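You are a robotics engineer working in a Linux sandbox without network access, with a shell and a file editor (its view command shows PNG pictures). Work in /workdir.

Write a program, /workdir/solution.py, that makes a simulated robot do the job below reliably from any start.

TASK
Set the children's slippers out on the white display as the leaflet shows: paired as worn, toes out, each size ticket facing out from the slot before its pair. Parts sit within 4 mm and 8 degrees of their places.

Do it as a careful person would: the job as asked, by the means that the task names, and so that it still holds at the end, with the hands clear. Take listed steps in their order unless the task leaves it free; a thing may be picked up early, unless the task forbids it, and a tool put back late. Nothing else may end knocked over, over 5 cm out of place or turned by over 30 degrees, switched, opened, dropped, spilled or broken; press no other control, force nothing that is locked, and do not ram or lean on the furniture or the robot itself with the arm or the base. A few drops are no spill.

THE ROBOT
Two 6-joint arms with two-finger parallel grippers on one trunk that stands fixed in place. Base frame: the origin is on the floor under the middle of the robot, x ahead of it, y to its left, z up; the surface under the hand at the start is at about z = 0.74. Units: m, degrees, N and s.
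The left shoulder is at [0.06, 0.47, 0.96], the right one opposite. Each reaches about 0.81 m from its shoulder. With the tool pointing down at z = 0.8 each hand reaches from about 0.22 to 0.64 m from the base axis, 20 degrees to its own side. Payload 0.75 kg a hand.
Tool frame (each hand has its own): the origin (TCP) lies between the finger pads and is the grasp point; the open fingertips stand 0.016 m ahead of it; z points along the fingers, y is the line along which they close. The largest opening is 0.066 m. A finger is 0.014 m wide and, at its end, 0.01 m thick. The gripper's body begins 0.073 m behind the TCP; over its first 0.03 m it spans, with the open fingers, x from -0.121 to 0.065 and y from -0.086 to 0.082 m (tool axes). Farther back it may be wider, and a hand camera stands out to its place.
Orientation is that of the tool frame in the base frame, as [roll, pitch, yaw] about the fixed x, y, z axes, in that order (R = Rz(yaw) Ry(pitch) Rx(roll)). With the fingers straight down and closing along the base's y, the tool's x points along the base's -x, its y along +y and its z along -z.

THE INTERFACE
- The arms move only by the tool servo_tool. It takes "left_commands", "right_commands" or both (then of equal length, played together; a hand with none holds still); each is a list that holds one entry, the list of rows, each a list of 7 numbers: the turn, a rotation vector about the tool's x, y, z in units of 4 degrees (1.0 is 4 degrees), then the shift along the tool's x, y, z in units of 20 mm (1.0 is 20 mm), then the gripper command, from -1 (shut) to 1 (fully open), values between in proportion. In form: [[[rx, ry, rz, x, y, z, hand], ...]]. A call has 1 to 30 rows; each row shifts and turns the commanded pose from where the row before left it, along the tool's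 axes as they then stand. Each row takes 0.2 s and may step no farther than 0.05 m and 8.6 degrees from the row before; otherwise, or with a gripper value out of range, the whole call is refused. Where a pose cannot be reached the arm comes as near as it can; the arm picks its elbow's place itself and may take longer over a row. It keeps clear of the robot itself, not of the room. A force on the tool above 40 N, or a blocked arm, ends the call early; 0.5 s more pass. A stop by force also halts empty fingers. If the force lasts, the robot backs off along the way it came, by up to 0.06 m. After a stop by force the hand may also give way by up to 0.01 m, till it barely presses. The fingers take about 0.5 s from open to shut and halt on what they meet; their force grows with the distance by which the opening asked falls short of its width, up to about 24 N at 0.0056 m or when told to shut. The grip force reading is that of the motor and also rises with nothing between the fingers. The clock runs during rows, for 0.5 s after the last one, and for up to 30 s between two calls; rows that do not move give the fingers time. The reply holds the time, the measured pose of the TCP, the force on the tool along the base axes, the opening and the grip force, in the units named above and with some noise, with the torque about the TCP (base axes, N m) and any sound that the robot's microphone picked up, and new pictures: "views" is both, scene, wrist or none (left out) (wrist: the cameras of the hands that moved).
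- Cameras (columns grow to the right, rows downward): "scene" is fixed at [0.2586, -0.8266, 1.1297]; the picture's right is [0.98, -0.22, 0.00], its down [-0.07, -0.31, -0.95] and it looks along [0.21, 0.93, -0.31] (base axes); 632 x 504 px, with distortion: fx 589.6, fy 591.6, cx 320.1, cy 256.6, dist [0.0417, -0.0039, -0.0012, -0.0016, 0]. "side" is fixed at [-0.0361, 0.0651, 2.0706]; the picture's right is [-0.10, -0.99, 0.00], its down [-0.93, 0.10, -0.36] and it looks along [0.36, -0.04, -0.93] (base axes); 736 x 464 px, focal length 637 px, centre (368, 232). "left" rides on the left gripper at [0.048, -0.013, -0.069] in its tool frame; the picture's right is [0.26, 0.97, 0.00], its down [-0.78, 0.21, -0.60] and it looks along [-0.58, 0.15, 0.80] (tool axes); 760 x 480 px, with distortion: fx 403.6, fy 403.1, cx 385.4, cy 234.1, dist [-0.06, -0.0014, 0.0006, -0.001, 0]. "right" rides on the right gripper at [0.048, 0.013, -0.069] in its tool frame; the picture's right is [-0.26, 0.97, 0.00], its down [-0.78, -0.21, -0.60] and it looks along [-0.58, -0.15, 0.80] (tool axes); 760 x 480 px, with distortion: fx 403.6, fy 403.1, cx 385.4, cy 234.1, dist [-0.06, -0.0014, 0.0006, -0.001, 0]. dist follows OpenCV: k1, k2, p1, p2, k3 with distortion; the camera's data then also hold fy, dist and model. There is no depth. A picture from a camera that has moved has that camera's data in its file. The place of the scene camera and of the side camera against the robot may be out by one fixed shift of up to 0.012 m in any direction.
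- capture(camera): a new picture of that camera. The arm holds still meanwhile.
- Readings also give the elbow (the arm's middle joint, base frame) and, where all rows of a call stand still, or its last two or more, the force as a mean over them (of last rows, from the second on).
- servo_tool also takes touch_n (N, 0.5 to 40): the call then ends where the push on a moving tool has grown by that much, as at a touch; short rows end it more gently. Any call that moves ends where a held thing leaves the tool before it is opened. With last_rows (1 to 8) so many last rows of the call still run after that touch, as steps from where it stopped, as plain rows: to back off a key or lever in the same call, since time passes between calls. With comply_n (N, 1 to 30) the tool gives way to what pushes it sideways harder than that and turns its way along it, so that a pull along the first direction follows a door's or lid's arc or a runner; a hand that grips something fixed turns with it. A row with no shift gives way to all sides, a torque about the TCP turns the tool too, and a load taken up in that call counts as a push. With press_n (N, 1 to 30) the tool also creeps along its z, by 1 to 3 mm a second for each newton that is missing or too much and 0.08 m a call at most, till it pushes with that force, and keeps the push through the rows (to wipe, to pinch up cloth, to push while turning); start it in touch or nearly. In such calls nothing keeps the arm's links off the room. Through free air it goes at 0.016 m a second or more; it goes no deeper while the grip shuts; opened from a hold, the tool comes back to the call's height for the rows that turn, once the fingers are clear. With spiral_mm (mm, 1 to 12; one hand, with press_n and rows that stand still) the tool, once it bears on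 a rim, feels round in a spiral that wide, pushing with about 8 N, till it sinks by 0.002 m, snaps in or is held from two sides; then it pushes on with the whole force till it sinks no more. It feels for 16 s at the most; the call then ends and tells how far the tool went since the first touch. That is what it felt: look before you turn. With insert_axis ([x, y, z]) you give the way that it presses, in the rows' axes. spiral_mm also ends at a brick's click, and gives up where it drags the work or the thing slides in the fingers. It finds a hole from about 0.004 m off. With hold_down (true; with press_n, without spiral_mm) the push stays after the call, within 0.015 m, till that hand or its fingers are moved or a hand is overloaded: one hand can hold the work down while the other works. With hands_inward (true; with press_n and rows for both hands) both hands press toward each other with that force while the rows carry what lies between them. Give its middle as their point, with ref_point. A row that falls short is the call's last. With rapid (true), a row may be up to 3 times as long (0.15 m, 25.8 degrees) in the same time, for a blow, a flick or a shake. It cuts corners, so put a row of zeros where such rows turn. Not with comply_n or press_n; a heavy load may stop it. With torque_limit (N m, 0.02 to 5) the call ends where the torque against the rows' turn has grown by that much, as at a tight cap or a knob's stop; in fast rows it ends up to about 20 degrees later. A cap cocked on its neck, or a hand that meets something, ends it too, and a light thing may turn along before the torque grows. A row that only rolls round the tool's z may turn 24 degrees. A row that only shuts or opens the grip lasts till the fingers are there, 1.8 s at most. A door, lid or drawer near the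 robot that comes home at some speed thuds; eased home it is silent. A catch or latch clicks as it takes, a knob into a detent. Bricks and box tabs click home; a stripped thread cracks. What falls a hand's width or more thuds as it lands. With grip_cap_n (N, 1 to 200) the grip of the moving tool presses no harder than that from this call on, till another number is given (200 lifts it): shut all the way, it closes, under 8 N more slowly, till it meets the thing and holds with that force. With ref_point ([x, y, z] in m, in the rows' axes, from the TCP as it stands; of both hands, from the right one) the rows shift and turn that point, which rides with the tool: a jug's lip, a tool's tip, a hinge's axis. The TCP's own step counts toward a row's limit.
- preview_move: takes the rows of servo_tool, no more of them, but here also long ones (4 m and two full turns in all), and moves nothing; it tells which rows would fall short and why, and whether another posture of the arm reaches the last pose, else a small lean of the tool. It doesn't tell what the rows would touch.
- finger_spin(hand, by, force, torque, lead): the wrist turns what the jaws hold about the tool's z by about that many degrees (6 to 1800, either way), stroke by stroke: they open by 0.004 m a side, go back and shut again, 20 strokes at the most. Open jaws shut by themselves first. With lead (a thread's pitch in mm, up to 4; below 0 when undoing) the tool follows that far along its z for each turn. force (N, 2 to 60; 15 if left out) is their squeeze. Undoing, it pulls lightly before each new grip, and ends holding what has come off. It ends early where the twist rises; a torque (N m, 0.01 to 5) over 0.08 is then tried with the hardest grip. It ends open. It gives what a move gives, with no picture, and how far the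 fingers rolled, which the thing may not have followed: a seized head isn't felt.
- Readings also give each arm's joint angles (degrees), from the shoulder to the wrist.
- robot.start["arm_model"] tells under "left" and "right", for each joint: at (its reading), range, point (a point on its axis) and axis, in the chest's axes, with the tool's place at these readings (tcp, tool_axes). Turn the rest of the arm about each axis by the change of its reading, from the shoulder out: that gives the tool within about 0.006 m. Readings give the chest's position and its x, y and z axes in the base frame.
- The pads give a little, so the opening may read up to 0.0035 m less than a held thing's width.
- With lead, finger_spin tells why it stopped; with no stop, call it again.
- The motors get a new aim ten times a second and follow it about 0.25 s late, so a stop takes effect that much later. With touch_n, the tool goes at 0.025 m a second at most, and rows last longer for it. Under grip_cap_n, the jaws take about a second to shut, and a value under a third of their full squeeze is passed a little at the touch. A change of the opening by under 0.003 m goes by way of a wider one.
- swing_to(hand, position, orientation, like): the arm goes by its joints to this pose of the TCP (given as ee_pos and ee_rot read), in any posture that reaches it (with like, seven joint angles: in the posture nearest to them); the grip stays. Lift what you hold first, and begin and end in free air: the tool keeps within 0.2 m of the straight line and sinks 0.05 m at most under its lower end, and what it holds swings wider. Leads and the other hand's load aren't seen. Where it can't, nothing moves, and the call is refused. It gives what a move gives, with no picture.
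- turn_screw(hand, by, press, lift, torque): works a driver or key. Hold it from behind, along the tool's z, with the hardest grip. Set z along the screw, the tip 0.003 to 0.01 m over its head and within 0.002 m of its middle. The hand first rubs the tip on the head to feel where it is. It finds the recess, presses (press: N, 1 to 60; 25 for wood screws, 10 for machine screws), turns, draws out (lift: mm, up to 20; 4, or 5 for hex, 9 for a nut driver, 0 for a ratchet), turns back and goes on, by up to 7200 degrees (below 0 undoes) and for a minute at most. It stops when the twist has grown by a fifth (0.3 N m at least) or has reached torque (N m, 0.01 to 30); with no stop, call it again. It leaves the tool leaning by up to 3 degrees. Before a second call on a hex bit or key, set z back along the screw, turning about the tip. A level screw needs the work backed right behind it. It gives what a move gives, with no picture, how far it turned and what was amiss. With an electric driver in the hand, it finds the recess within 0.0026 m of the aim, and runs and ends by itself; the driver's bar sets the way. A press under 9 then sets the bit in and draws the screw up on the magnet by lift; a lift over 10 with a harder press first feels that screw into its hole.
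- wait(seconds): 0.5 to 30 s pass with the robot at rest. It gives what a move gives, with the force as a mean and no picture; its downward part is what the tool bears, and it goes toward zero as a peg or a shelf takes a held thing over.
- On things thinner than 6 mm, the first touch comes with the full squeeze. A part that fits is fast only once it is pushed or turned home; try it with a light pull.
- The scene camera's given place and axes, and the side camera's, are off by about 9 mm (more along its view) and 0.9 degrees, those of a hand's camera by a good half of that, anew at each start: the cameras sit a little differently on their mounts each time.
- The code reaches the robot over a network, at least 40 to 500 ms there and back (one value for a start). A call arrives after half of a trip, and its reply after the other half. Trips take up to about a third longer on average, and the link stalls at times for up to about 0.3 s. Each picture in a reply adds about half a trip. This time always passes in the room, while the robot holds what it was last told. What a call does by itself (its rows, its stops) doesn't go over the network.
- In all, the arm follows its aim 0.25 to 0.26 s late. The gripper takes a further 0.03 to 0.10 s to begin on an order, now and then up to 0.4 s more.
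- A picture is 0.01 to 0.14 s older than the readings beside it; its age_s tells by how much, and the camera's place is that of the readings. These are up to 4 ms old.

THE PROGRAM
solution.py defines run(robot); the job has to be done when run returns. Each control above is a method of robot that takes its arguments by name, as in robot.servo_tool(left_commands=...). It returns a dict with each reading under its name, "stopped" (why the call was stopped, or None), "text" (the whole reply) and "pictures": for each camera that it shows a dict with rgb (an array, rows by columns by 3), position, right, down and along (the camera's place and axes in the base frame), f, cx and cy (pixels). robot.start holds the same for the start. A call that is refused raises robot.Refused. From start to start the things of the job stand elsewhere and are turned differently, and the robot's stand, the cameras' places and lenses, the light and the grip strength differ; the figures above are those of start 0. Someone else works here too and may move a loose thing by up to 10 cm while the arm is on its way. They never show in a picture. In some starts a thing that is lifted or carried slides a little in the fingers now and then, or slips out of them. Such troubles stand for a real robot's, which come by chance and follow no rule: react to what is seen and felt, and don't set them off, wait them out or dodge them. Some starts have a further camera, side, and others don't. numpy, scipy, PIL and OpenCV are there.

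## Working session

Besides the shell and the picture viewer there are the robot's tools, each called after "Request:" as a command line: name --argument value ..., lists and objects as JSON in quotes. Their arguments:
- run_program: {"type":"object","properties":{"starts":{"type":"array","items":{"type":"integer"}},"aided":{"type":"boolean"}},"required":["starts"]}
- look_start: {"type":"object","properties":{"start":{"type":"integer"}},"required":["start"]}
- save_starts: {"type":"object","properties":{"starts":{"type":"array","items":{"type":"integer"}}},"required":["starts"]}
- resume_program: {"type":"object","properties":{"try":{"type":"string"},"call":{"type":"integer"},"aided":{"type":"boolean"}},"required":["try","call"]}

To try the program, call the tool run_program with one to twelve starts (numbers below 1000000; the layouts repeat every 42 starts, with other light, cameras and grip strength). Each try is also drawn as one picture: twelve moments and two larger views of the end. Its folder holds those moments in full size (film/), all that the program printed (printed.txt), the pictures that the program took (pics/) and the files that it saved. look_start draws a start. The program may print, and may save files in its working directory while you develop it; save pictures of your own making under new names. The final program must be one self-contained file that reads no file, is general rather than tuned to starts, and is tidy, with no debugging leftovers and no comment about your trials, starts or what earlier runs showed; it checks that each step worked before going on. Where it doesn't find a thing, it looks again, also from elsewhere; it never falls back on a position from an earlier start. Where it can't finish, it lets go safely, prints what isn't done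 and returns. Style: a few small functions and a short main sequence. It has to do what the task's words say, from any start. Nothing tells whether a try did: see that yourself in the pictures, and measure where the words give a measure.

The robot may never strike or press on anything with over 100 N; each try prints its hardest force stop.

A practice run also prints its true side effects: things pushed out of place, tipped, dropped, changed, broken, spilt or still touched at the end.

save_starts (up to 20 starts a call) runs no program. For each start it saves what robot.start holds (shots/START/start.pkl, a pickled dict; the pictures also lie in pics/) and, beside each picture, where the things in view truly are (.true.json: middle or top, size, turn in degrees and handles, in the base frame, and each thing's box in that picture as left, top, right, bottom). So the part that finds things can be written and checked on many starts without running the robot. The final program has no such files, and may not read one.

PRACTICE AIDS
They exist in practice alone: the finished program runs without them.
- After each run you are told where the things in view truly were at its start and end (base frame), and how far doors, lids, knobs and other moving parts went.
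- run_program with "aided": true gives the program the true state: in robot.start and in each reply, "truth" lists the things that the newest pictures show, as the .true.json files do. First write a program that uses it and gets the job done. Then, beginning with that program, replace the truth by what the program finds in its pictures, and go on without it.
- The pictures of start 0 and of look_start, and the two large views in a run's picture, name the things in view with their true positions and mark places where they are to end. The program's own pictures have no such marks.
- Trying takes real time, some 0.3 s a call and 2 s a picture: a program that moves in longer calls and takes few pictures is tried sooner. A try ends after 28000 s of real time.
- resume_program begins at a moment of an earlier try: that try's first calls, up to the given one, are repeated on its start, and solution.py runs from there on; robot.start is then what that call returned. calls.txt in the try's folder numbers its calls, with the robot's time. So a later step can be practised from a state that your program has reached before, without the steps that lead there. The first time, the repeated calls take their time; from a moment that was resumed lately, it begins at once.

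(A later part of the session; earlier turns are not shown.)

```bash
cd /workdir && cat src/e_ways.py src/f_survey.py
```

```text
# ---------------------------------------------------------------- getting about

HEADROOM = 0.026
Shot = namedtuple("Shot", "arm picture joints opening")


def raised(arm, tool, height):
    """The pose lifted, and drawn in toward the shoulder if the arm needs that."""
    inward = unit((arm.shoulder - tool[:3, 3]) * [1, 1, 0])
    options = [moved(tool, height * (UP + share * inward)) for share in (0, 0.08, 0.16, 0.3, 0.6)]
    return next((option for option in options if arm.reaches(option)), None)


def way_out(tool):
    """The steepest direction that does not take a finger toward what lies between them."""
    return unit(UP - tool[2, 1] * tool[:3, 1])


def backed(tool, distance=0.055):
    return moved(tool, distance * way_out(tool))


def find_way(arm, relief, start, end, points):
    """The lowest free way, up, across and down, for the gripper and its load, or None."""
    for first, last in sorted(itertools.product((0, 0.03, 0.05, 0.07, 0.09, 0.12, 0.18), repeat=2), key=sum):
        up, over = raised(arm, start, first) if first else start, raised(arm, end, last) if last else end
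        if up is None or over is None or min(relief.clearance(tool, points, wide=True) for tool in (up, over)) < HEADROOM:
            continue
        middle = arm.sweep(up, over)
        if all(relief.clearance(tool, points, wide=True) >= HEADROOM for tool in middle):
            return (between(start, up) + [up] if first else []) + middle + ([over] + between(over, end) if last else [])
    return None


def move(arm, relief, goal, load=()):
    way = find_way(arm, relief, arm.goal, goal, np.vstack([gripper_points(arm.opening), *load]))
    if way is None:
        raise Trouble(f"no free way for the {arm.side} arm")
    arm.realign()
    arm.lead = np.zeros(6)
    arm.go(way)


def park(arm, relief):
    if norm(offset(arm.goal, arm.home)) > 0.01:
        move(arm, relief, arm.home)


def travel(arm, relief, goal, load=()):
    """Moves one arm over the table, with the other out of its way."""
    park(arm.other, relief)
    move(arm, relief, goal, load)


def take_shot(arm):
    return Shot(arm, arm.robot.capture(camera=arm.side)["pictures"][arm.side], arm.joints(), arm.read("grip_width"))


def develop(shot):
    """The view of a shot, placed by the arm's calibration, with the fingers taken out."""
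    arm, given = shot.arm, camera_frame(shot.picture)
    view = View(shot.picture, arm.camera(shot.joints, given, arm.errors))
    view.shade -= arm.white
    view.tool = arm.correction(shot.joints, arm.errors) @ given @ inv(arm.lens_mount)
    for finger in finger_points(shot.opening):
        view.hide(apply(view.tool, finger))
    return view


def look(arm):
    return develop(take_shot(arm))


def aim_camera(arm, target, distance, slant, bearing, roll):
    """The tool pose that shows the target a little above the fingers.

    The camera stands off by slant toward bearing; roll is where its picture's foot points.
    """
    along = -turn(2, bearing) @ turn(1, slant) @ UP
    right = unit(np.cross(turn(2, roll)[:, 0], along))
    axes = np.c_[right, np.cross(along, right), along] @ turn(0, -8 * DEG)
    return pose(target - distance * along, axes) @ inv(arm.lens_mount)


def viewpoints(arm, relief, frame, side, distance):
    """Tool poses that show a thing, with a cost that favours those from this side of it and along its length."""
    target, side, now = frame[:3, 3] + 0.025 * UP, frame[:3, :3] @ unit(np.array(side)), arm.inverse(arm.tool)
    bearings = [np.arctan2(way[1], way[0]) for way in (arm.shoulder - target, side)[:1 + (side[2] < 0.97)]]
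    found, points = [], gripper_points(FULL_OPENING)
    for slant, bearing, roll in grid(np.arange(0, 70, 10) * DEG, bearings, np.arange(0, 360, 20) * DEG):
        tool = aim_camera(arm, target, distance, slant, bearing, heading(frame) + roll)
        if arm.reaches(tool) and relief.clearance(tool, points, wide=True) > HEADROOM:
            askew = norm(side - turn(2, bearing) @ turn(1, slant) @ UP)
            found.append((4 * askew + abs(np.sin(roll)) + 0.5 * np.abs(arm.inverse(tool) - now).max(), arm, tool))
    return found


def look_at(arms, relief, frame, side=UP, distance=0.21, unlike=()):
    """The best view of a place that these arms can take, and that differs from some earlier ones."""
    choices = [(cost, arm, tool) for one in arms for cost, arm, tool in viewpoints(one, relief, frame, side, distance)
               if all(norm(offset(tool, view.tool)[3:]) > 30 * DEG for view in unlike)]
    if not choices:
        raise Trouble("no arm has a view of that place")
    _, arm, tool = min(choices, key=lambda choice: choice[0])
    arm.opening = FULL_OPENING
    travel(arm, relief, tool)
    arm.go([], rest=2)
    return look(arm)


# ---------------------------------------------------------------- survey and calibration

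# For the right arm, mirrored for the left: target x, y and distance in cm, slant, bearing, roll.
SURVEY = [(42, -42, 28, 0, 0, 0), (60, -36, 30, 30, 180, 0), (53, -35, 26, 26, 270, 330), (42, -35, 26, 30, 300, 210),
          (46, -30, 26, 30, 210, 150), (42, -30, 28, 0, 0, 90), (42, -20, 26, 30, 0, 150), (50, -10, 26, 30, 120, 180),
          (42, 0, 26, 30, 180, 120), (60, -15, 30, 30, 180, 330), (42, -18, 28, 0, 0, 330), (42, -6, 28, 0, 0, 270),
          (60, 3, 30, 30, 200, 270)]
ERROR_SPREAD = np.r_[np.full(6, 1.5 * DEG), np.full(3, 0.006), np.full(3, 0.5 * DEG)]


def survey(arm):
    """Shots of the table from many postures."""
    relief, mirror, shots = Relief([CLUTTER]), -SIDES[arm.side], []
    for x, y, distance, slant, bearing, roll in SURVEY:
        target = np.array([x, mirror * y, 77]) / 100
        travel(arm, relief, aim_camera(arm, target, distance / 100, slant * DEG, mirror * bearing * DEG, mirror * roll * DEG))
        arm.go([], rest=2)
        shots.append(take_shot(arm))
    return shots


def features(view):
    """Directions, in the camera's axes, of the distinct spots of a picture, and what they look like."""
    grey = (255 * (view.rgb.mean(2) / 255) ** 0.7).astype(np.uint8)
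    spots, marks = cv2.SIFT_create(1200, contrastThreshold=0.015).detectAndCompute(grey, None)
    slopes = view.slopes(np.array([spot.pt for spot in spots]) - 0.25)
    return unit(np.c_[slopes, np.ones(len(spots))]), np.sqrt(marks / marks.sum(1, keepdims=True))


def common_spots(views, found, most=80):
    """Pairs of directions toward spots that look alike in two views and lie at about the same place."""
    (rays, marks), (other_rays, other_marks) = found
    likeness = marks @ other_marks.T
    best, (runner_up, winner) = likeness.argmax(1), np.partition(likeness, -2, axis=1)[:, -2:].T
    pairs = np.stack([rays, other_rays[best]], 1)
    places = [view.on_level(pairs[:, k] @ view.frame[:3, :3].T, 0.78) for k, view in enumerate(views)]
    good = ((1 - winner < 0.64 * (1 - runner_up)) & (likeness.argmax(0)[best] == np.arange(len(best)))
            & (norm(rays - other_rays[best], axis=1) > 0.02) & (norm(places[0] - places[1], axis=1) < 0.09))
    return pairs[np.flatnonzero(good)[np.argsort(-winner[good])[:most * (good.sum() >= 8)]]]


def calibrate(arms, shots):
    """Sets the errors of both arms so that the rays to each common spot meet."""
    views, given = [develop(shot) for shot in shots], [camera_frame(shot.picture) for shot in shots]
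    found, index, rays = [features(view) for view in views], [], []
    for i, j in itertools.combinations(range(len(shots)), 2):
        rays.append(common_spots((views[i], views[j]), (found[i], found[j])))
        index += [(i, j)] * len(rays[-1])
    index, rays = np.array(index), np.vstack(rays)

    def misses(errors):
        errors = dict(zip(arms, errors.reshape(2, -1) * ERROR_SPREAD))
        frames = np.array([shot.arm.camera(shot.joints, frame, errors[shot.arm]) for shot, frame in zip(shots, given)])
        one, other = np.einsum("nkij,nkj->kni", frames[index, :3, :3], rays)
        base = frames[index[:, 1], :3, 3] - frames[index[:, 0], :3, 3]
        planes = np.cross(base, one), np.cross(base, other)
        return np.sum(planes[0] * other, 1) / norm(np.hstack(planes), axis=1)

    errors = np.zeros(24)
    for scale in np.geomspace(0.05, 0.002, 14):
        miss = misses(errors)
        slopes = np.array([misses(errors + 1e-4 * step) - miss for step in np.eye(24)]) / 1e-4
        weighted = slopes / (scale ** 2 + miss ** 2) / 10
        errors -= np.linalg.solve(weighted @ slopes.T + np.eye(24), weighted @ miss + errors)
    for arm, found in zip(arms, errors.reshape(2, -1)):
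        arm.errors = found * ERROR_SPREAD
    return np.median(np.abs(misses(errors)))
```

```bash
cd /workdir && cat src/g_scene.py
```

```text
# ---------------------------------------------------------------- finding things

SEEN, TICKET_SEEN = 0.6, 0.72  # the least support for a thing that counts as found
DAYLIGHT = 0.6  # how much brighter a ticket shows when it lies flat
MARGINS = np.array([2.0, 2.6, 3.0, 3.4]) * MM
JOLT = np.r_[0.007, 0.007, 0.005, np.full(3, 10 * DEG)]


class Scene:
    """Where things are. Slippers go by (kind, foot), tickets by (kind, "ticket")."""

    def __init__(self):
        self.display = self.tray = self.holder = None
        self.things, self.lost = {}, {}  # the poses of the things found, and the last ones of the others
        self.checked = set()  # the things seen from close by since they were last moved
        self.tries, self.searches = Counter(), Counter()  # times set on its place; times sought in vain

    def relief(self, without=()):
        clouds = [apply(frame, SKINS[key]) for key, frame in self.things.items() if key not in without]
        fixtures = (self.display, DISPLAY_TOP), (self.tray, TRAY_TOP), (self.tray, NEIGHBOURS), (self.holder, HOLDER_TOP)
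        return Relief(clouds + [apply(frame, points) for frame, points in fixtures if frame is not None])

    def lose(self, key):
        if key in self.things:
            self.lost[key] = self.things.pop(key)
        self.checked.discard(key)

    def disturb(self, frame):
        """Notes that the things round a pose may have been touched."""
        self.checked = {key for key in self.checked if norm(offset(frame, self.things[key])[:3]) > 0.1}

    def standing(self, place, yaw):
        """The pose of a thing that stands there: on the deck, in the tray or on the table."""
        x, y, _ = apply(inv(self.display), place)
        if 0 < x < 0.185 and abs(y) < 0.317:
            base, level = self.display, DECK_Z
        else:
            inside = np.all(np.abs(apply(inv(self.tray), place)[:2]) < TRAY_INSIDE)
            base, level = self.tray, TRAY_FLOOR * inside
        return base @ pose([*apply(inv(base), place)[:2], level], turn(2, yaw - heading(base)))

    def goal(self, key):
        kind, part = key
        if part == "ticket":
            return self.display @ pose([SLOT_X, BAYS[kind] * MM, SLOT_FLOOR])
        return self.display @ pose([0.0925, (BAYS[kind] + 37.5 * FEET[part]) * MM, DECK_Z],
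                                   turn(2, np.pi + FEET[part] * KINDS[kind].skew * DEG))

    def in_place(self, key):
        """Whether a thing is on its place; a slipper's margin grows with each try, a ticket may rock in its slot."""
        if key not in self.things:
            return False
        error = offset(self.goal(key), self.things[key])
        if key in TICKETS:
            return norm(error[:3]) < 3.5 * MM and bool(np.all(np.abs(error[3:]) < np.array([4, 10, 6]) * DEG))
        return norm(error[:3]) < MARGINS[min(self.tries[key], len(MARGINS) - 1)] and norm(error[3:]) < 5 * DEG


def name(key):
    return f"{key[0]} ticket" if key in TICKETS else f"{key[1]} {key[0]} slipper"


def nearest(views, place, count):
    """The views that show a place best: steep and from close by."""
    showing = [view for view in views if view.sample(place[None, None])[1].all()]
    return sorted(showing, key=lambda view: norm((view.eye - place) * [2, 2, 1]))[:count]


def best_fits(shape, starts, views, reaches, relief, spread, count=1):
    return sorted((fit(shape, start, views, reaches, relief, spread) for start in starts), key=lambda found: -found.support)[:count]


def seek(shape, starts, views, relief, spread=STANDING, rounds=0):
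    """The best fit from many rough poses; each round tries again round the best so far."""
    chance, scale = np.random.default_rng(0), 0.45 if shape is TICKET else 1
    coarse, fine = scale * np.array([12, 6]), scale * np.array([8, 5, 3, 2])
    best = best_fits(shape, starts, views[:2], coarse, relief, spread, 3)
    best = best_fits(shape, [found.frame for found in best], views, fine, relief, spread, 3)
    for _ in range(rounds):
        starts = [moved(found.frame, chance.normal(size=6) * np.minimum(scale * JOLT, spread)) for found in best for _ in range(4)]
        best = sorted(best + best_fits(shape, starts, views, fine, relief, spread, 3), key=lambda found: -found.support)[:3]
    return best[0]


def ticket_near(frame, views, relief):
    """The best fit of a ticket that may have slid and tipped a little from this pose."""
    starts = [frame @ pose([x, 0, z + 0.029], turn(1, tip)) @ pose([0, 0, -0.029])
              for x, z, tip in grid((-0.005, 0, 0.005), (-0.005, 0, 0.005), (-0.16, 0, 0.16))]
    return seek(TICKET, starts, views, relief, LOOSE, 3)


def colour_at(views, points):
    samples = [shade[seen] for shade, seen in (view.sample(points[None]) for view in views)]
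    return np.median(np.vstack(samples), axis=0) if sum(map(len, samples)) > 8 else None


def colour_gap(colour, other, lit=0):
    """How unlike two log colours are; the hue counts for more than the light, which may be stronger by lit."""
    light = np.mean(colour - other, axis=-1, keepdims=True)
    return np.abs(light - np.clip(light, 0, lit))[..., 0] + 2.5 * norm(colour - other - light, axis=-1)


def has_colour(views, points, kind, colours):
    colour = colour_at(views, points)
    gaps = {} if colour is None else {other: colour_gap(colour, colours[other]) for other in colours}
    return bool(gaps) and min(gaps, key=gaps.get) == kind and gaps[kind] < 0.5


def shows_print(views, frame):
    """Whether the size is printed where it would be on a ticket in this pose; None if no view can tell."""
    samples = [view.sample(apply(frame, TICKET_SIZE)) for view in views if unit(apply(inv(frame), view.eye))[0] < -0.2]
    contrasts = [np.median(np.abs(shade[3:] - shade[:-3]).mean(2)) for shade, seen in samples if seen.all()]
    return bool(max(contrasts) > 0.04) if contrasts else None


def read_ticket(scene, key, found, views, last):
    """A ticket's fit, laid flat if that does as well, and turned to agree with its print or else with its last pose."""
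    middle, ranks = found.frame @ TICKET_MIDDLE, {True: 2, None: 1, False: 0}
    if abs(middle[2, 0]) > 0.95:
        floor = scene.standing(middle[:3, 3], np.arctan2(middle[1, 2], middle[0, 2]))
        flat = floor @ pose([0, 0, 0.0015], turn(1, np.pi / 2) @ turn(2, np.pi * (middle[2, 0] > 0))) @ inv(TICKET_MIDDLE)
        level = fit(TICKET, flat, views, (3, 2, 1.3, 0.9), scene.relief([key]))
        found = level if level.support > found.support - 0.04 else found
    return found._replace(frame=max((found.frame @ flip for flip in TICKET_FLIPS),
                                    key=lambda frame: (ranks[shows_print(views, frame)], -norm(offset(last, frame)[3:]))))


def is_there(key, found, views, least=SEEN):
    """Whether a fit shows this thing: by its outline, and by a slipper's colour or a ticket's print."""
    if key in TICKETS:
        return found.support > least and shows_print(views, found.frame) is not False
    vamp = apply(found.frame, SLIPPERS[key].points[22:34, 3:11].reshape(-1, 3))
    return found.support > least and has_colour(views, vamp, key[0], SLIPPER_COLOURS)


def find_fixture(views, picture, pattern, edges, yaws):
    seed = search(picture, pattern, yaws * DEG)
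    starts = [seed @ pose(shift * MM) for shift in grid((-10, 0, 10), (-5, 5), [0])]
    found, = best_fits(edges, starts, views, (8, 5, 3), None, STANDING * [1, 1, 3, 1, 1, 1])
    return fit(edges, found.frame, views, (3, 2, 1.5), None, STANDING * [1, 1, 3, 2, 2, 1])


def discs(scene, views, foot):
    """Places where the coloured mark of this foot shows, save in the slippers that are known."""
    places = []
    for view in views:
        red, green, blue = np.moveaxis(view.shade, 2, 0)
        mask = green - np.maximum(red, blue) > 0.13 if foot == "right" else 2 * np.minimum(red - green, 1) - np.abs(green - blue) > 0.85
        mask = cv2.morphologyEx(mask.astype(np.uint8) & view.free, cv2.MORPH_CLOSE, np.ones((7, 7)))
        _, _, boxes, middles = cv2.connectedComponentsWithStats(mask)
        for (_, _, width, height, area), ray in zip(boxes[1:], view.rays(middles)[1:]):
            place = view.on_level(ray[None], 0.77)[0]
            place = view.on_level(ray[None], scene.standing(place, 0)[2, 3] + DISC[2])[0]
            pixel = norm(place - view.eye) / view.lens[0, 0] / MM
            if area * pixel ** 2 > 45 and max(width, height) * pixel < 34 and ray[2] < -0.7 and place[0] < scene.display[0, 3] + 0.19:
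                places.append((area * pixel ** 2, place))
    known, kept = [apply(frame, DISC) for key, frame in scene.things.items() if key in SLIPPERS], []
    for _, place in sorted(places, key=lambda entry: -entry[0]):
        if all(norm(place - other) > 0.027 for other in known + kept):
            kept.append(place)
    return kept


def track(scene, key, views):
    """Corrects the place of a thing from new views, and tells whether it was there."""
    frame, relief = scene.things[key], scene.relief([key])
    if key in TICKETS:
        found, least = read_ticket(scene, key, ticket_near(frame, views, relief), views, frame), TICKET_SEEN
    else:
        found = fit(SLIPPERS[key], frame, views, (7, 4, 2.5, 1.5), relief)
        least = 0.48 if norm(offset(frame, found.frame)[:3]) < 0.005 else SEEN
    there = is_there(key, found, views, least)
    if there:
        scene.things[key] = found.frame
    return there


def track_tray(scene, views):
    """Follows the light tray, which creeps when it is touched."""
    found = fit(TRAY_EDGES, scene.tray, views, (3, 2, 1.5), scene.relief(), STANDING * [0.1, 0.03, 0.1, 0.1, 0.1, 0.01])
    if found.support > SEEN:
        scene.tray = found.frame


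def track_holder(scene, views, guesses=()):
    """Follows the holder, which is dragged when a ticket is drawn, and moves the tickets in it along."""
    starts = [*guesses, *(scene.holder @ pose([x, 0, 0]) for x in (-0.01, 0, 0.01))]
    found = seek(HOLDER_EDGES, starts, nearest(views, starts[0][:3, 3], 4), scene.relief())
    if found.support > SEEN:
        for key in TICKETS:
            inside = inv(scene.holder) @ scene.things.get(key, np.eye(4))
            if any(norm(offset(slot, inside)[:3]) < 0.008 for slot in HOLDER_SLOTS):
                scene.things[key] = found.frame @ inside
        scene.holder = found.frame


def accept(scene, views, fits):
    """Enters the best of these fits that show their things and lie clear of the others."""
    for found, key in sorted(fits, key=lambda entry: -entry[0].support):
        free = all(norm(offset(found.frame, other)[:3]) > 0.03 for other in scene.things.values())
        if key not in scene.things and free and is_there(key, found, nearest(views, found.frame[:3, 3] + 0.03 * UP, 5)):
            scene.things[key] = found.frame


def find_slippers(scene, views):
    """Seeks the missing slippers by their marks, standing flat."""
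    relief = scene.relief()
    for foot in FEET:
        missing, fits = [(kind, foot) for kind in KINDS if (kind, foot) not in scene.things], []
        for disc in discs(scene, views, foot) if missing else []:
            starts = [scene.standing(disc - turn(2, yaw) @ DISC, yaw) for yaw in np.arange(0, 360, 15) * DEG]
            fits += [(seek(SLIPPERS[key], starts, nearest(views, disc, 5), relief), key) for key in missing]
        accept(scene, views, fits)


def patch_of_colour(scene, views, colour, half):
    """Where, apart from the known things, a patch of this colour and half size in mm shows best."""
    cells = grid(MAP_X, MAP_Y, [0])
    known = Relief([apply(frame, SKINS[key]) for key, frame in scene.things.items()])
    free = (known.wide[known.cells(cells)] <= TABLE_Z + MM) & (cells[:, 0] < scene.display[0, 3] + 0.19)
    likeness = np.exp(-(colour_gap(mosaic(views, 0.78), colour) / 0.35) ** 2) * free.reshape(len(MAP_X), -1)
    return search(np.dstack([likeness] * 3), framed((0, 0), half, 20, (1, 0, 0)), np.arange(0, 180, 10) * DEG)


def find_stray_slipper(scene, views, key):
    """Seeks one slipper of a pair by its colour, however it lies."""
    patch = patch_of_colour(scene, views, SLIPPER_COLOURS[key[0]], (KINDS[key[0]].length / 2, 30))
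    views, relief = nearest(views, patch[:3, 3] + 0.04 * UP, 5), scene.relief()
    flat = [scene.standing(apply(patch, [x, y, 0]), heading(patch) + yaw)
            for x, y, yaw in grid((-0.012, 0, 0.012), (-0.008, 0.008), (0, np.pi))]
    tilted = [start @ pose([0, 0, 0.035], turn(0, roll) @ turn(1, pitch)) @ pose([0, 0, -0.02])
              for start in flat for roll, pitch in grid((-0.45, 0, 0.45), (-0.25, 0, 0.25))]
    level, loose = seek(SLIPPERS[key], flat, views, relief, STANDING, 2), seek(SLIPPERS[key], tilted, views, relief, LOOSE, 4)
    accept(scene, views, [(level if level.support > loose.support - 0.05 else loose, key)])


def find_tickets(scene, views):
    """Seeks the missing tickets in the holder's slots."""
    for start in (scene.holder @ slot for slot in HOLDER_SLOTS):
        near = nearest([view for view in views if apply(inv(start), view.eye)[0] < -0.04], start[:3, 3] + 0.035 * UP, 4)
        found = fit(TICKET, start, near, (4, 2.5, 1.5), scene.relief())
        ground = apply(found.frame, TICKET_GROUND)
        accept(scene, near, [(found, key) for key in TICKETS if has_colour(near, ground, key[0], TICKET_COLOURS)])


def ticket_likeness(view, kind):
    gap = colour_gap(view.shade, np.float32(TICKET_COLOURS[kind]), DAYLIGHT)
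    return cv2.GaussianBlur(np.exp(-(gap / 0.25) ** 2), (0, 0), 1.5) * view.free


def mean_likeness(views, maps, points):
    """The mean over the views that show them, for rows of points that lie close together."""
    total = count = 0
    for view, likeness in zip(views, maps):
        pixels = view.project(points)
        total = total + cv2.remap(likeness, pixels, None, cv2.INTER_LINEAR)
        count = count + cv2.remap(view.free, pixels, None, cv2.INTER_NEAREST)
    return total / (count + 0.5)


def ticket_guesses(scene, views, kind, count=12000):
    """Rough poses whose outline has the ticket's colour inside and not outside, bred from random ones."""
    chance, relief, maps = np.random.default_rng(0), scene.relief(), [ticket_likeness(view, kind) for view in views]
    spots = grid(MAP_X, MAP_Y, [0])
    spots[:, 2] = relief.tight[relief.cells(spots)]
    odds = mean_likeness(views, maps, spots.reshape(len(MAP_X), -1, 3) + 0.005 * UP).ravel() ** 2
    odds = odds * np.where(spots[:, 2] > TABLE_Z + 0.04, 0.05, 1) * (spots[:, 0] < scene.display[0, 3] + 0.25) + 1e-9
    middles = chance.choice(spots, count, p=odds / odds.sum()) + chance.normal(size=(count, 3)) * [0.008, 0.008, 0]
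    angles = chance.uniform(-np.pi, np.pi, (count, 3)) * [1, 0.5, 0]
    angles[::2, 1], angles[::3, 2] = np.pi / 2, np.pi / 2
    turns = Rotation.from_euler("ZYX", angles)
    middles[:, 2] += 0.002 + chance.uniform(0, 0.025, count) * np.cos(angles[:, 1])
    for jolt in (1, 0.7, 0.5, 0.35, 0.25, 0):
        points = middles[:, None] + np.vstack([TICKET_PLAIN, TICKET_BESIDE]) @ turns.as_matrix().transpose(0, 2, 1)
        scores = mean_likeness(views, maps, points) @ np.repeat([1, -1], [len(TICKET_PLAIN), len(TICKET_BESIDE)])
        order = np.argsort(-scores)
        best = order[np.sort(np.unique(np.round(middles[order, :2] / 0.015), axis=0, return_index=True)[1])[:12]]
        if jolt:
            parents, steps = np.repeat(best, 300), chance.normal(size=(3600, 6)) * jolt * JOLT * (np.arange(3600) % 300 > 0)[:, None]
            middles, turns = middles[parents] + steps[:, :3], Rotation.from_rotvec(steps[:, 3:]) * turns[parents]
    return [pose(middles[i], turns[i].as_matrix()) @ inv(TICKET_MIDDLE) for i in best[:5]]


def find_stray_ticket(scene, views, key):
    """Seeks a ticket by its colour, however it lies, and askew in its slot."""
    fits, last = [], scene.lost.get(key, scene.holder)
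    for guess in ticket_guesses(scene, views, key[0]) + [scene.goal(key), last]:
        near = nearest(views, (guess @ TICKET_MIDDLE)[:3, 3], 5)
        starts = [guess @ TICKET_MIDDLE @ pose(axes=turn(2, half) @ turn(0, quarter)) @ inv(TICKET_MIDDLE)
                  for half, quarter in grid((0, np.pi), (0, np.pi / 2))]
        found = read_ticket(scene, key, seek(TICKET, starts, near, scene.relief(), LOOSE, 2), near, last)
        colour = colour_at(near, apply(found.frame, TICKET_GROUND))
        if found.support > TICKET_SEEN and colour is not None and colour_gap(colour, TICKET_COLOURS[key[0]], DAYLIGHT) < 0.4:
            fits.append((found, key))
    accept(scene, views, fits)


def find_display(scene, arms, shots):
    views = [develop(shot) for shot in shots]
    found = find_fixture(views, mosaic(views, 0.77), DISPLAY_PATTERN, DISPLAY_EDGES, np.arange(-9, 10, 1.5))
    if found.support < 0.7:
        raise Trouble("the display was not found")
    scene.display = found.frame
    deck = apply(scene.display, grid(np.arange(20, 170, 10), np.arange(-300, 300, 10), [DECK_Z / MM]) * MM)
    for arm in arms:
        arm.white += colour_at([view for view, shot in zip(views, shots) if shot.arm is arm], deck)


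def find_tray(scene, views):
    found = find_fixture(views, mosaic(views, 0.755), TRAY_PATTERN, TRAY_EDGES, np.arange(-30, 31, 1.5))
    if found.support < SEEN:
        raise Trouble("the tray was not found")
    scene.tray = found.frame


def find_holder(views):
    return find_fixture(views, mosaic(views, 0.755), HOLDER_PATTERN, HOLDER_EDGES, np.arange(-90, 90, 6)).frame


def find_things(scene, views):
    """Follows the known things that these views show well, and seeks the others."""
    for key, frame in list(scene.things.items()):
        near = nearest(views, frame[:3, 3] + 0.03 * UP, 5)
        if key in SLIPPERS and len(near) >= 3 and not track(scene, key, near):
            scene.lose(key)
    find_slippers(scene, views)
    for kind, foot in SLIPPERS:
        if [(kind, other) in scene.things for other in FEET].count(True) == 1 and (kind, foot) not in scene.things:
            find_stray_slipper(scene, views, (kind, foot))
    if not all(key in scene.things for key in TICKETS):
        track_holder(scene, views)
        track_holder(scene, views, [find_holder(views)])
        find_tickets(scene, views)
    for key in TICKETS:
        if key not in scene.things:
            find_stray_ticket(scene, views, key)
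```

```bash
cd /workdir && cat src/h_plan.py src/i_moves.py src/k_main.py
```

```text
# ---------------------------------------------------------------- planning

Hold = namedtuple("Hold", "frame width cost firm")  # frame: of the tool, in that of the thing
Leg = namedtuple("Leg", "arm hold place")
GRAZING = 40  # the cost of a grip whose fingers brush another thing
# Where the fingertips take a right slipper (x, y, z), the height about which they lean, and its width there; mm.
WAISTS = {"pink": (0, -0.6, 15, 12, 55), "purple": (0, -1.0, 21, 20, 58),
          "black": (-3, -1.3, 25, 22, 59), "grey": (-10, -0.9, 29, 25, 59)}
TIP = pose([-0.002, 0, -FINGERTIP])
LEANING = 8 * DEG


def slipper_holds(kind, foot):
    """Grips across the waist: from the toe's side or the heel's, pitched that way and leaning aside."""
    x, y, z, pivot, width = np.array(WAISTS[kind]) * MM
    holds = []
    for end, pitch, lean in grid((1, -1), (0, 12, 24, 34, 42, 50, 56), np.arange(-36, 37, 6)):
        if end == 1 or (pitch <= 24 and abs(lean) <= 18):
            slanted = turn(2, np.pi * (end == 1)) @ turn(1, -pitch * DEG) @ POINTING_DOWN
            frame = (pose([x + 0.004 * (pitch > 30), FEET[foot] * y, pivot], turn(0, lean * DEG))
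                     @ pose([0, 0, z - pivot + 0.004 * (abs(lean) / 36) ** 2], slanted) @ TIP)
            holds.append(Hold(frame, width, (pitch / 35) ** 2 + (lean / 16) ** 2 + 0.2 * (end < 0), True))
    return holds


def firm_holds():
    """Grips on a ticket's two side edges, from the front."""
    return [Hold(pose([0, 0, 0.029], turn(1, -pitch * DEG) @ POINTING_DOWN) @ pose([-0.005, 0, -0.014]),
                 0.0495, ((pitch - 25) / 20) ** 2, True) for pitch in np.arange(0, 60, 5)]


def tip_holds():
    """Grips on two opposite edges of a ticket by the very fingertips, from all round."""
    holds = []
    for crosswise, pitch, roll, along in grid((0, 1), np.arange(-180, 180, 15) * DEG, (0, np.pi), (-1, 0, 1)):
        axes = turn(1, -pitch) @ POINTING_DOWN @ turn(2, roll)
        corners = np.array([[-0.002, 0, FINGERTIP], [0.006, 0, FINGERTIP]]) @ axes.T
        deepest = corners[np.argmax(corners[:, 0] * np.sin(pitch))]
        frame = TICKET_MIDDLE @ pose(axes=turn(0, crosswise * np.pi / 2)) @ pose(0.012 * along * UP - deepest, axes)
        holds.append(Hold(frame, 0.0495 - 0.008 * crosswise, 7 + 2 * abs(along) + crosswise, False))
    return holds


def grip_cost(arm, fixtures, relief, tool, hands):
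    """What speaks against a tool pose: a stretched arm, and things in the way of the gripper, opened wider and wider."""
    if tool[2, 2] > -0.35 or not arm.reaches(tool) or not arm.reaches(backed(tool)):
        return np.inf
    way = [backed(tool, gap) for gap in (0, 0.015, 0.035)]
    if any(fixtures.clearance(step, hands[0]) < MM for step in way):
        return np.inf
    cost = (max(arm.inverse(tool)[1] - 58 * DEG, 0) / (6 * DEG)) ** 2
    for points, price in zip(hands, (GRAZING, 6, 2)):
        clearance = min(relief.clearance(step, points) for step in way)
        if clearance < MM:
            return cost + price * (1 - 12 * clearance)
    return cost


def is_free(relief, key, place):
    """Whether a thing can stand there, with a little room round it."""
    body = SKINS[key][::7]
    return relief.clearance(place, (body + 0.002 * unit(body)) * [1, 1, 0]) > -0.003


def slipper_stops(scene):
    in_tray = [scene.tray @ pose([0, y, TRAY_FLOOR], turn(2, yaw)) for y, yaw in grid(np.arange(-0.345, 0.35, 0.015), (0, np.pi))]
    return in_tray + [scene.display @ pose([0.08, y * MM, DECK_Z], turn(2, np.pi)) for y in BAYS.values()]


def leaning_stops(scene, places, quarters=(0,), sides=(0,)):
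    """Poses in which a ticket leans on the inside of the tray's far wall: on some of its edges, face out or in."""
    foot = TRAY_INSIDE[0] - 0.0015 / np.cos(LEANING) - 0.0217 * np.tan(LEANING)
    return [scene.tray @ pose([foot, y, TRAY_FLOOR + 0.0015 * np.sin(LEANING)], turn(1, LEANING))
            @ pose((0.021 + 0.004 * (quarter % 2)) * UP, turn(0, quarter * np.pi / 2) @ turn(2, side * np.pi)) @ inv(TICKET_MIDDLE)
            for y, quarter, side in grid(places, quarters, sides)]


def lying_stops(scene):
    """Poses in which a ticket lies flat in the tray, face up or down."""
    return [scene.tray @ pose([0, y, TRAY_FLOOR + 0.0015], turn(2, yaw * DEG) @ turn(1, pitch * DEG)) @ inv(TICKET_MIDDLE)
            for y, yaw, pitch in grid((-0.25, 0, 0.25), (0, 90, 180, 270), (90, -90))]


def cheapest(scene, arms, key, holds, stops):
    """The cost of the best way of a thing to its place, and its legs; at a stop between them it is gripped anew."""
    fixtures, relief = scene.relief(scene.things), scene.relief([key])
    grips = list(itertools.product(arms, holds))
    hands = {width: [gripper_points(min(width + 0.011, FULL_OPENING) + room) for room in (0, 0.004, 0.008)]
             for width in {hold.width for hold in holds}}

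    def costs(place):
        return [hold.cost + 3 + grip_cost(arm, fixtures, relief, place @ hold.frame, hands[hold.width]) for arm, hold in grips]

    places = [scene.things[key], scene.goal(key)]
    table = np.array([costs(place) for place in places])
    table[1, [not hold.firm for _, hold in grips]] = np.inf
    if table.max(0).min() > 6 and np.isfinite(table.min(1)).all():
        places += stops
        table = np.vstack([table] + [costs(place) for place in places[2:]])
    legs = np.maximum(table[:, None], table[None]) + 0.1 * np.minimum(table[:, None], table[None])
    totals, before = dijkstra(np.where(np.isfinite(legs.min(2)), legs.min(2), 0), indices=0, return_predecessors=True)
    route, node = [], 1
    while np.isfinite(totals[1]) and node:
        route.insert(0, Leg(*grips[legs[before[node], node].argmin()], places[node]))
        node = before[node]
    return totals[1], route


def plan(scene, arms, key):
    if key in SLIPPERS:
        relief = scene.relief([key])
        if not is_free(relief, key, scene.goal(key)):
            return np.inf, []
        return cheapest(scene, arms, key, slipper_holds(*key), [stop for stop in slipper_stops(scene) if is_free(relief, key, stop)])
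    stops = leaning_stops(scene, np.arange(-0.24, 0.25, 0.02))
    upright = cheapest(scene, arms, key, firm_holds(), stops)
    if upright[0] < GRAZING:
        return upright
    stops += leaning_stops(scene, (-0.25, 0, 0.25), range(4), (0, 1)) + lying_stops(scene)
    return cheapest(scene, arms, key, firm_holds() + tip_holds(), stops)


# ---------------------------------------------------------------- moving things

SLOT_SEARCH = [(-0.6, 0), (-1.2, 0), (0, 0), (-0.6, -1), (-0.6, 1), (-1.8, 0), (0.6, 0)] * 2  # mm off the slot's middle


def inspect(scene, arms, key):
    """Looks at a thing from close by and corrects its place."""
    frame, relief = scene.things[key], scene.relief()
    if key in TICKETS:
        views = [look_at(arms, relief, pose((frame @ TICKET_MIDDLE)[:3, 3] - 0.021 * UP), (-1, 0, rise), 0.17) for rise in (3, 1)]
        track_holder(scene, views)
    else:
        views = [look_at(arms, relief, frame)]
        views += [look_at(arms, relief, frame, unlike=views)] if scene.in_place(key) else []
    track_tray(scene, views)
    if not track(scene, key, views):
        scene.lose(key)
        raise Trouble(f"the {name(key)} is not where it was")
    scene.checked.add(key)


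def take(scene, key, leg):
    """Closes the fingers on a thing."""
    arm, hold = leg.arm, leg.hold
    tool = scene.things[key] @ hold.frame
    arm.opening = min(hold.width + 0.011, FULL_OPENING)
    travel(arm, scene.relief(), backed(tool))
    scene.disturb(scene.things[key])
    if not arm.approach(tool, way_out(tool), (32, 15), touch_n=TOUCH):
        raise Trouble(f"the fingers met something at the {name(key)}")
    arm.trim(tool[:3, 1:2].T if key in SLIPPERS else np.eye(3)[:2], 0.001)
    if not hold.firm:
        arm.follow(between(arm.goal, moved(arm.goal, -0.007 * way_out(tool)), 0.003), touch_n=9)
    width = arm.grip(0, grip_cap_n=20)
    arm.load, arm.held = key, inv(hold.frame @ pose(apply(inv(tool), arm.tool[:3, 3]) * [1, 0, 1]))
    if abs(width - hold.width) > 0.008:
        raise Trouble(f"the {name(key)} is not well in the fingers")
    if arm.adrift:
        arm.slide(backed(arm.goal, 0.025))


def bring_over(scene, arm, place, height):
    """Carries the load to above a place, and gives the direction from which it is to come down."""
    tool = place @ inv(arm.held)
    over = raised(arm, tool, height)
    if over is None:
        raise Trouble(f"the {arm.side} arm does not reach over that place")
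    travel(arm, scene.relief([arm.load]), over, [apply(arm.held, SKINS[arm.load][::7])])
    return unit(over[:3, 3] - tool[:3, 3])


def release(scene, arm, place):
    arm.grip(FULL_OPENING)
    scene.things[arm.load], arm.load = place, None
    scene.disturb(place)
    arm.slide(backed(arm.goal))


def put_slipper(scene, arm, place):
    away = bring_over(scene, arm, place, 0.045)
    arm.approach(moved(place @ inv(arm.held), 0.006 * UP), away, (22, 8))
    arm.trim(np.eye(3)[:2], 0.001)
    arm.follow([moved(arm.goal, -(arm.tool @ arm.held - place)[2, 3] * UP)], touch_n=TOUCH)
    release(scene, arm, place)


def gauge_ticket(scene, arm):
    """Sees how the ticket sits in the fingers, and gives its pose."""
    view = look(arm)
    found = ticket_near(view.tool @ arm.held, [view], scene.relief([arm.load]))
    if found.support < SEEN:
        raise Trouble(f"the {name(arm.load)} does not show in the fingers")
    arm.held = inv(view.tool) @ found.frame
    return found.frame


def go_along_tray(scene, arm, place):
    """Carries a ticket low over the empty tray instead of over the slippers."""
    for end in (arm.goal @ arm.held, place):
        y = np.clip(apply(inv(scene.tray), end[:3, 3])[1], -0.33, 0.33)
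        via = pose(apply(scene.tray, [0.04, y, 0.06]), place[:3, :3])
        if arm.reaches(via @ inv(arm.held)):
            bring_over(scene, arm, via, 0)


def rest_ticket(scene, arm, place):
    bring_over(scene, arm, moved(place, np.array([-0.005, 0, 0])), 0.045)
    gauge_ticket(scene, arm)
    arm.approach(moved(place @ inv(arm.held), 0.004 * UP), unit(np.array([-0.2, 0, 1])), (22, 8))
    arm.trim(np.eye(3)[:1], 0.0007, arm.held[:3, 3])
    arm.follow([moved(arm.goal, -((arm.tool @ arm.held - place)[2, 3] + 0.001) * UP)], touch_n=TOUCH)
    release(scene, arm, place)


def slot_ticket(scene, arm, place):
    """Lowers the ticket into its slot; where it comes to bear on the rim, tries again a little aside."""
    mouth = moved(place, (SLOT_TOP - SLOT_FLOOR) * UP)
    bring_over(scene, arm, mouth, 0.035)
    gauge_ticket(scene, arm)
    for x, y in SLOT_SEARCH:
        arm.approach(mouth @ pose(np.array([x, y, 4]) * MM) @ inv(arm.held), UP, (18, 8))
        arm.trim(np.eye(3)[:2], 0.0007, arm.held[:3, 3])
        arm.follow(between(arm.goal, moved(arm.goal, -0.015 * UP), 0.004), touch_n=9)
        foot = apply(inv(mouth), gauge_ticket(scene, arm)[:3, 3])
        if norm(foot[:2]) < 0.0045 and foot[2] < -0.003:
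            arm.follow([moved(arm.goal, -(0.012 + foot[2]) * UP)], touch_n=TOUCH)
            return release(scene, arm, place)
    raise Trouble(f"the {name(arm.load)} does not go into its slot")


def carry(scene, key, leg):
    take(scene, key, leg)
    final = norm(offset(leg.place, scene.goal(key))) < 1e-6
    scene.tries[key] += final
    if key in TICKETS:
        go_along_tray(scene, leg.arm, leg.place)
    (put_slipper if key in SLIPPERS else slot_ticket if final else rest_ticket)(scene, leg.arm, leg.place)


def let_go(scene, arm):
    """Sets down what the fingers still hold, and takes the hand clear."""
    if arm.load is not None:
        key, arm.load = arm.load, None
        if arm.grip(0) > 0.02:
            drop = scene.relief([key]).clearance(arm.tool, np.vstack([apply(arm.held, SKINS[key]), gripper_points(arm.read("grip_width"))]))
            arm.follow(between(arm.goal, moved(arm.goal, -max(drop, 0) * UP), 0.008), touch_n=TOUCH)
            arm.grip(arm.read("grip_width") + 0.009)
        scene.things[key] = arm.tool @ arm.held
        scene.lose(key)
    if scene.relief().clearance(arm.tool, gripper_points(arm.opening), wide=True) < 0.07:
        clear = backed(arm.goal) if arm.reaches(backed(arm.goal)) else raised(arm, arm.goal, 0.07)
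        arm.follow(between(arm.goal, arm.goal if clear is None else clear, 0.012))


# ---------------------------------------------------------------- the job

STEPS = [[(kind, foot) for kind in pair for foot in FEET] for pair in (("pink", "purple"), ("black", "grey"))] + [TICKETS]
WORK_AREA = np.array([[0.32, -0.46, TABLE_Z], [0.66, 0.46, TABLE_Z]])


def get_bearings(scene, arms):
    """Calibrates the arms on a survey of the table, and finds what is on it."""
    for arm in arms:
        park(arm, Relief([CLUTTER]))
    shots = [shot for arm in arms for shot in survey(arm)]
    if calibrate(arms, shots) > 0.003:
        raise Trouble("the pictures do not agree")
    find_display(scene, arms, shots)
    views = [develop(shot) for shot in shots]
    find_tray(scene, views)
    scene.holder = find_holder(views)
    find_things(scene, views)


def look_for(scene, arms, key):
    """Looks for a missing thing: round its last place, then farther out, then all over the table."""
    last, views = scene.lost.get(key, scene.holder if key in TICKETS else scene.tray)[:3, 3], []
    rings = [last + grid((-gap, gap), (-gap, gap), [0])[[0, 2, 3, 1]] for gap in (0.04, 0.11)]
    for spots in rings + [grid((0.38, 0.58), np.linspace(-0.4, 0.4, 6), [TABLE_Z])]:
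        for i, spot in enumerate(spots):
            frame = pose(np.clip(spot, *WORK_AREA), turn(2, 0.8 * (i % 4) - 1.2))
            views.append(look_at(arms, scene.relief(), frame, (-1, 0, 1.8) if key in TICKETS else UP, 0.27))
        find_things(scene, views)
        if key in scene.things:
            return
    raise Trouble(f"the {name(key)} was not found")


def choose(scene, arms, keys):
    """The thing to move next, with its legs: slippers from the display's middle outward, tickets from the front."""
    plans = []
    for key in sorted(keys, key=lambda key: abs(scene.goal(key)[1, 3]) if key in SLIPPERS else scene.things[key][0, 3]):
        plans.append((*plan(scene, arms, key), key))
        if plans[-1][0] < GRAZING:
            break
    cost, legs, key = min(plans, key=lambda entry: entry[0])
    if not legs:
        raise Trouble(f"there is no way to bring the {name(key)} to its place")
    if cost >= GRAZING and scene.tries[key]:  # a small error is better borne than a neighbour pushed
        scene.tries[key] += len(MARGINS)
    return key, legs


def advance(scene, arms, keys):
    """Does the next thing that is needed to have these things in place: seeks, checks or moves one."""
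    missing = [key for key in SHAPES if key not in scene.things and scene.searches[key] < 2]
    unchecked = [key for key in keys if scene.in_place(key) and key not in scene.checked]
    astray = [key for key in keys if key in scene.things and not scene.in_place(key)]
    if missing:
        scene.searches[missing[0]] += 1
        look_for(scene, arms, missing[0])
        scene.searches[missing[0]] = 0
    elif unchecked:
        inspect(scene, arms, unchecked[0])
    elif astray:
        key, legs = choose(scene, arms, astray)
        before = scene.things[key]
        inspect(scene, [legs[0].arm], key)
        if not scene.in_place(key) and norm(offset(before, scene.things[key])[:3]) < 0.005:
            carry(scene, key, legs[0])
    return bool(missing or unchecked or astray)


def set_out(scene, arms, keys):
    """Works until these things have been seen in their places, or too much has gone wrong."""
    setbacks = 0
    for _ in range(70):
        try:
            if setbacks > 10 or not advance(scene, arms, keys):
                return
        except Trouble as trouble:
            print(f"Setback: {trouble}.")
            setbacks += 1
            for arm in arms:
                let_go(scene, arm)


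def run(robot):
    arms, scene = [Arm(robot, side) for side in SIDES], Scene()
    arms[0].other, arms[1].other = arms[1], arms[0]
    try:
        get_bearings(scene, arms)
        for count in range(len(STEPS)):
            set_out(scene, arms, sum(STEPS[:count + 1], []))
        scene.checked.clear()
        set_out(scene, arms, list(SHAPES))
        for arm in arms:
            park(arm, scene.relief())
    except Trouble as trouble:
        print(f"Giving up: {trouble}.")
    undone = [name(key) for key in SHAPES if not scene.in_place(key)]
    print("Not in place: " + ", ".join(undone) if undone else "All slippers and tickets are in place.")
```

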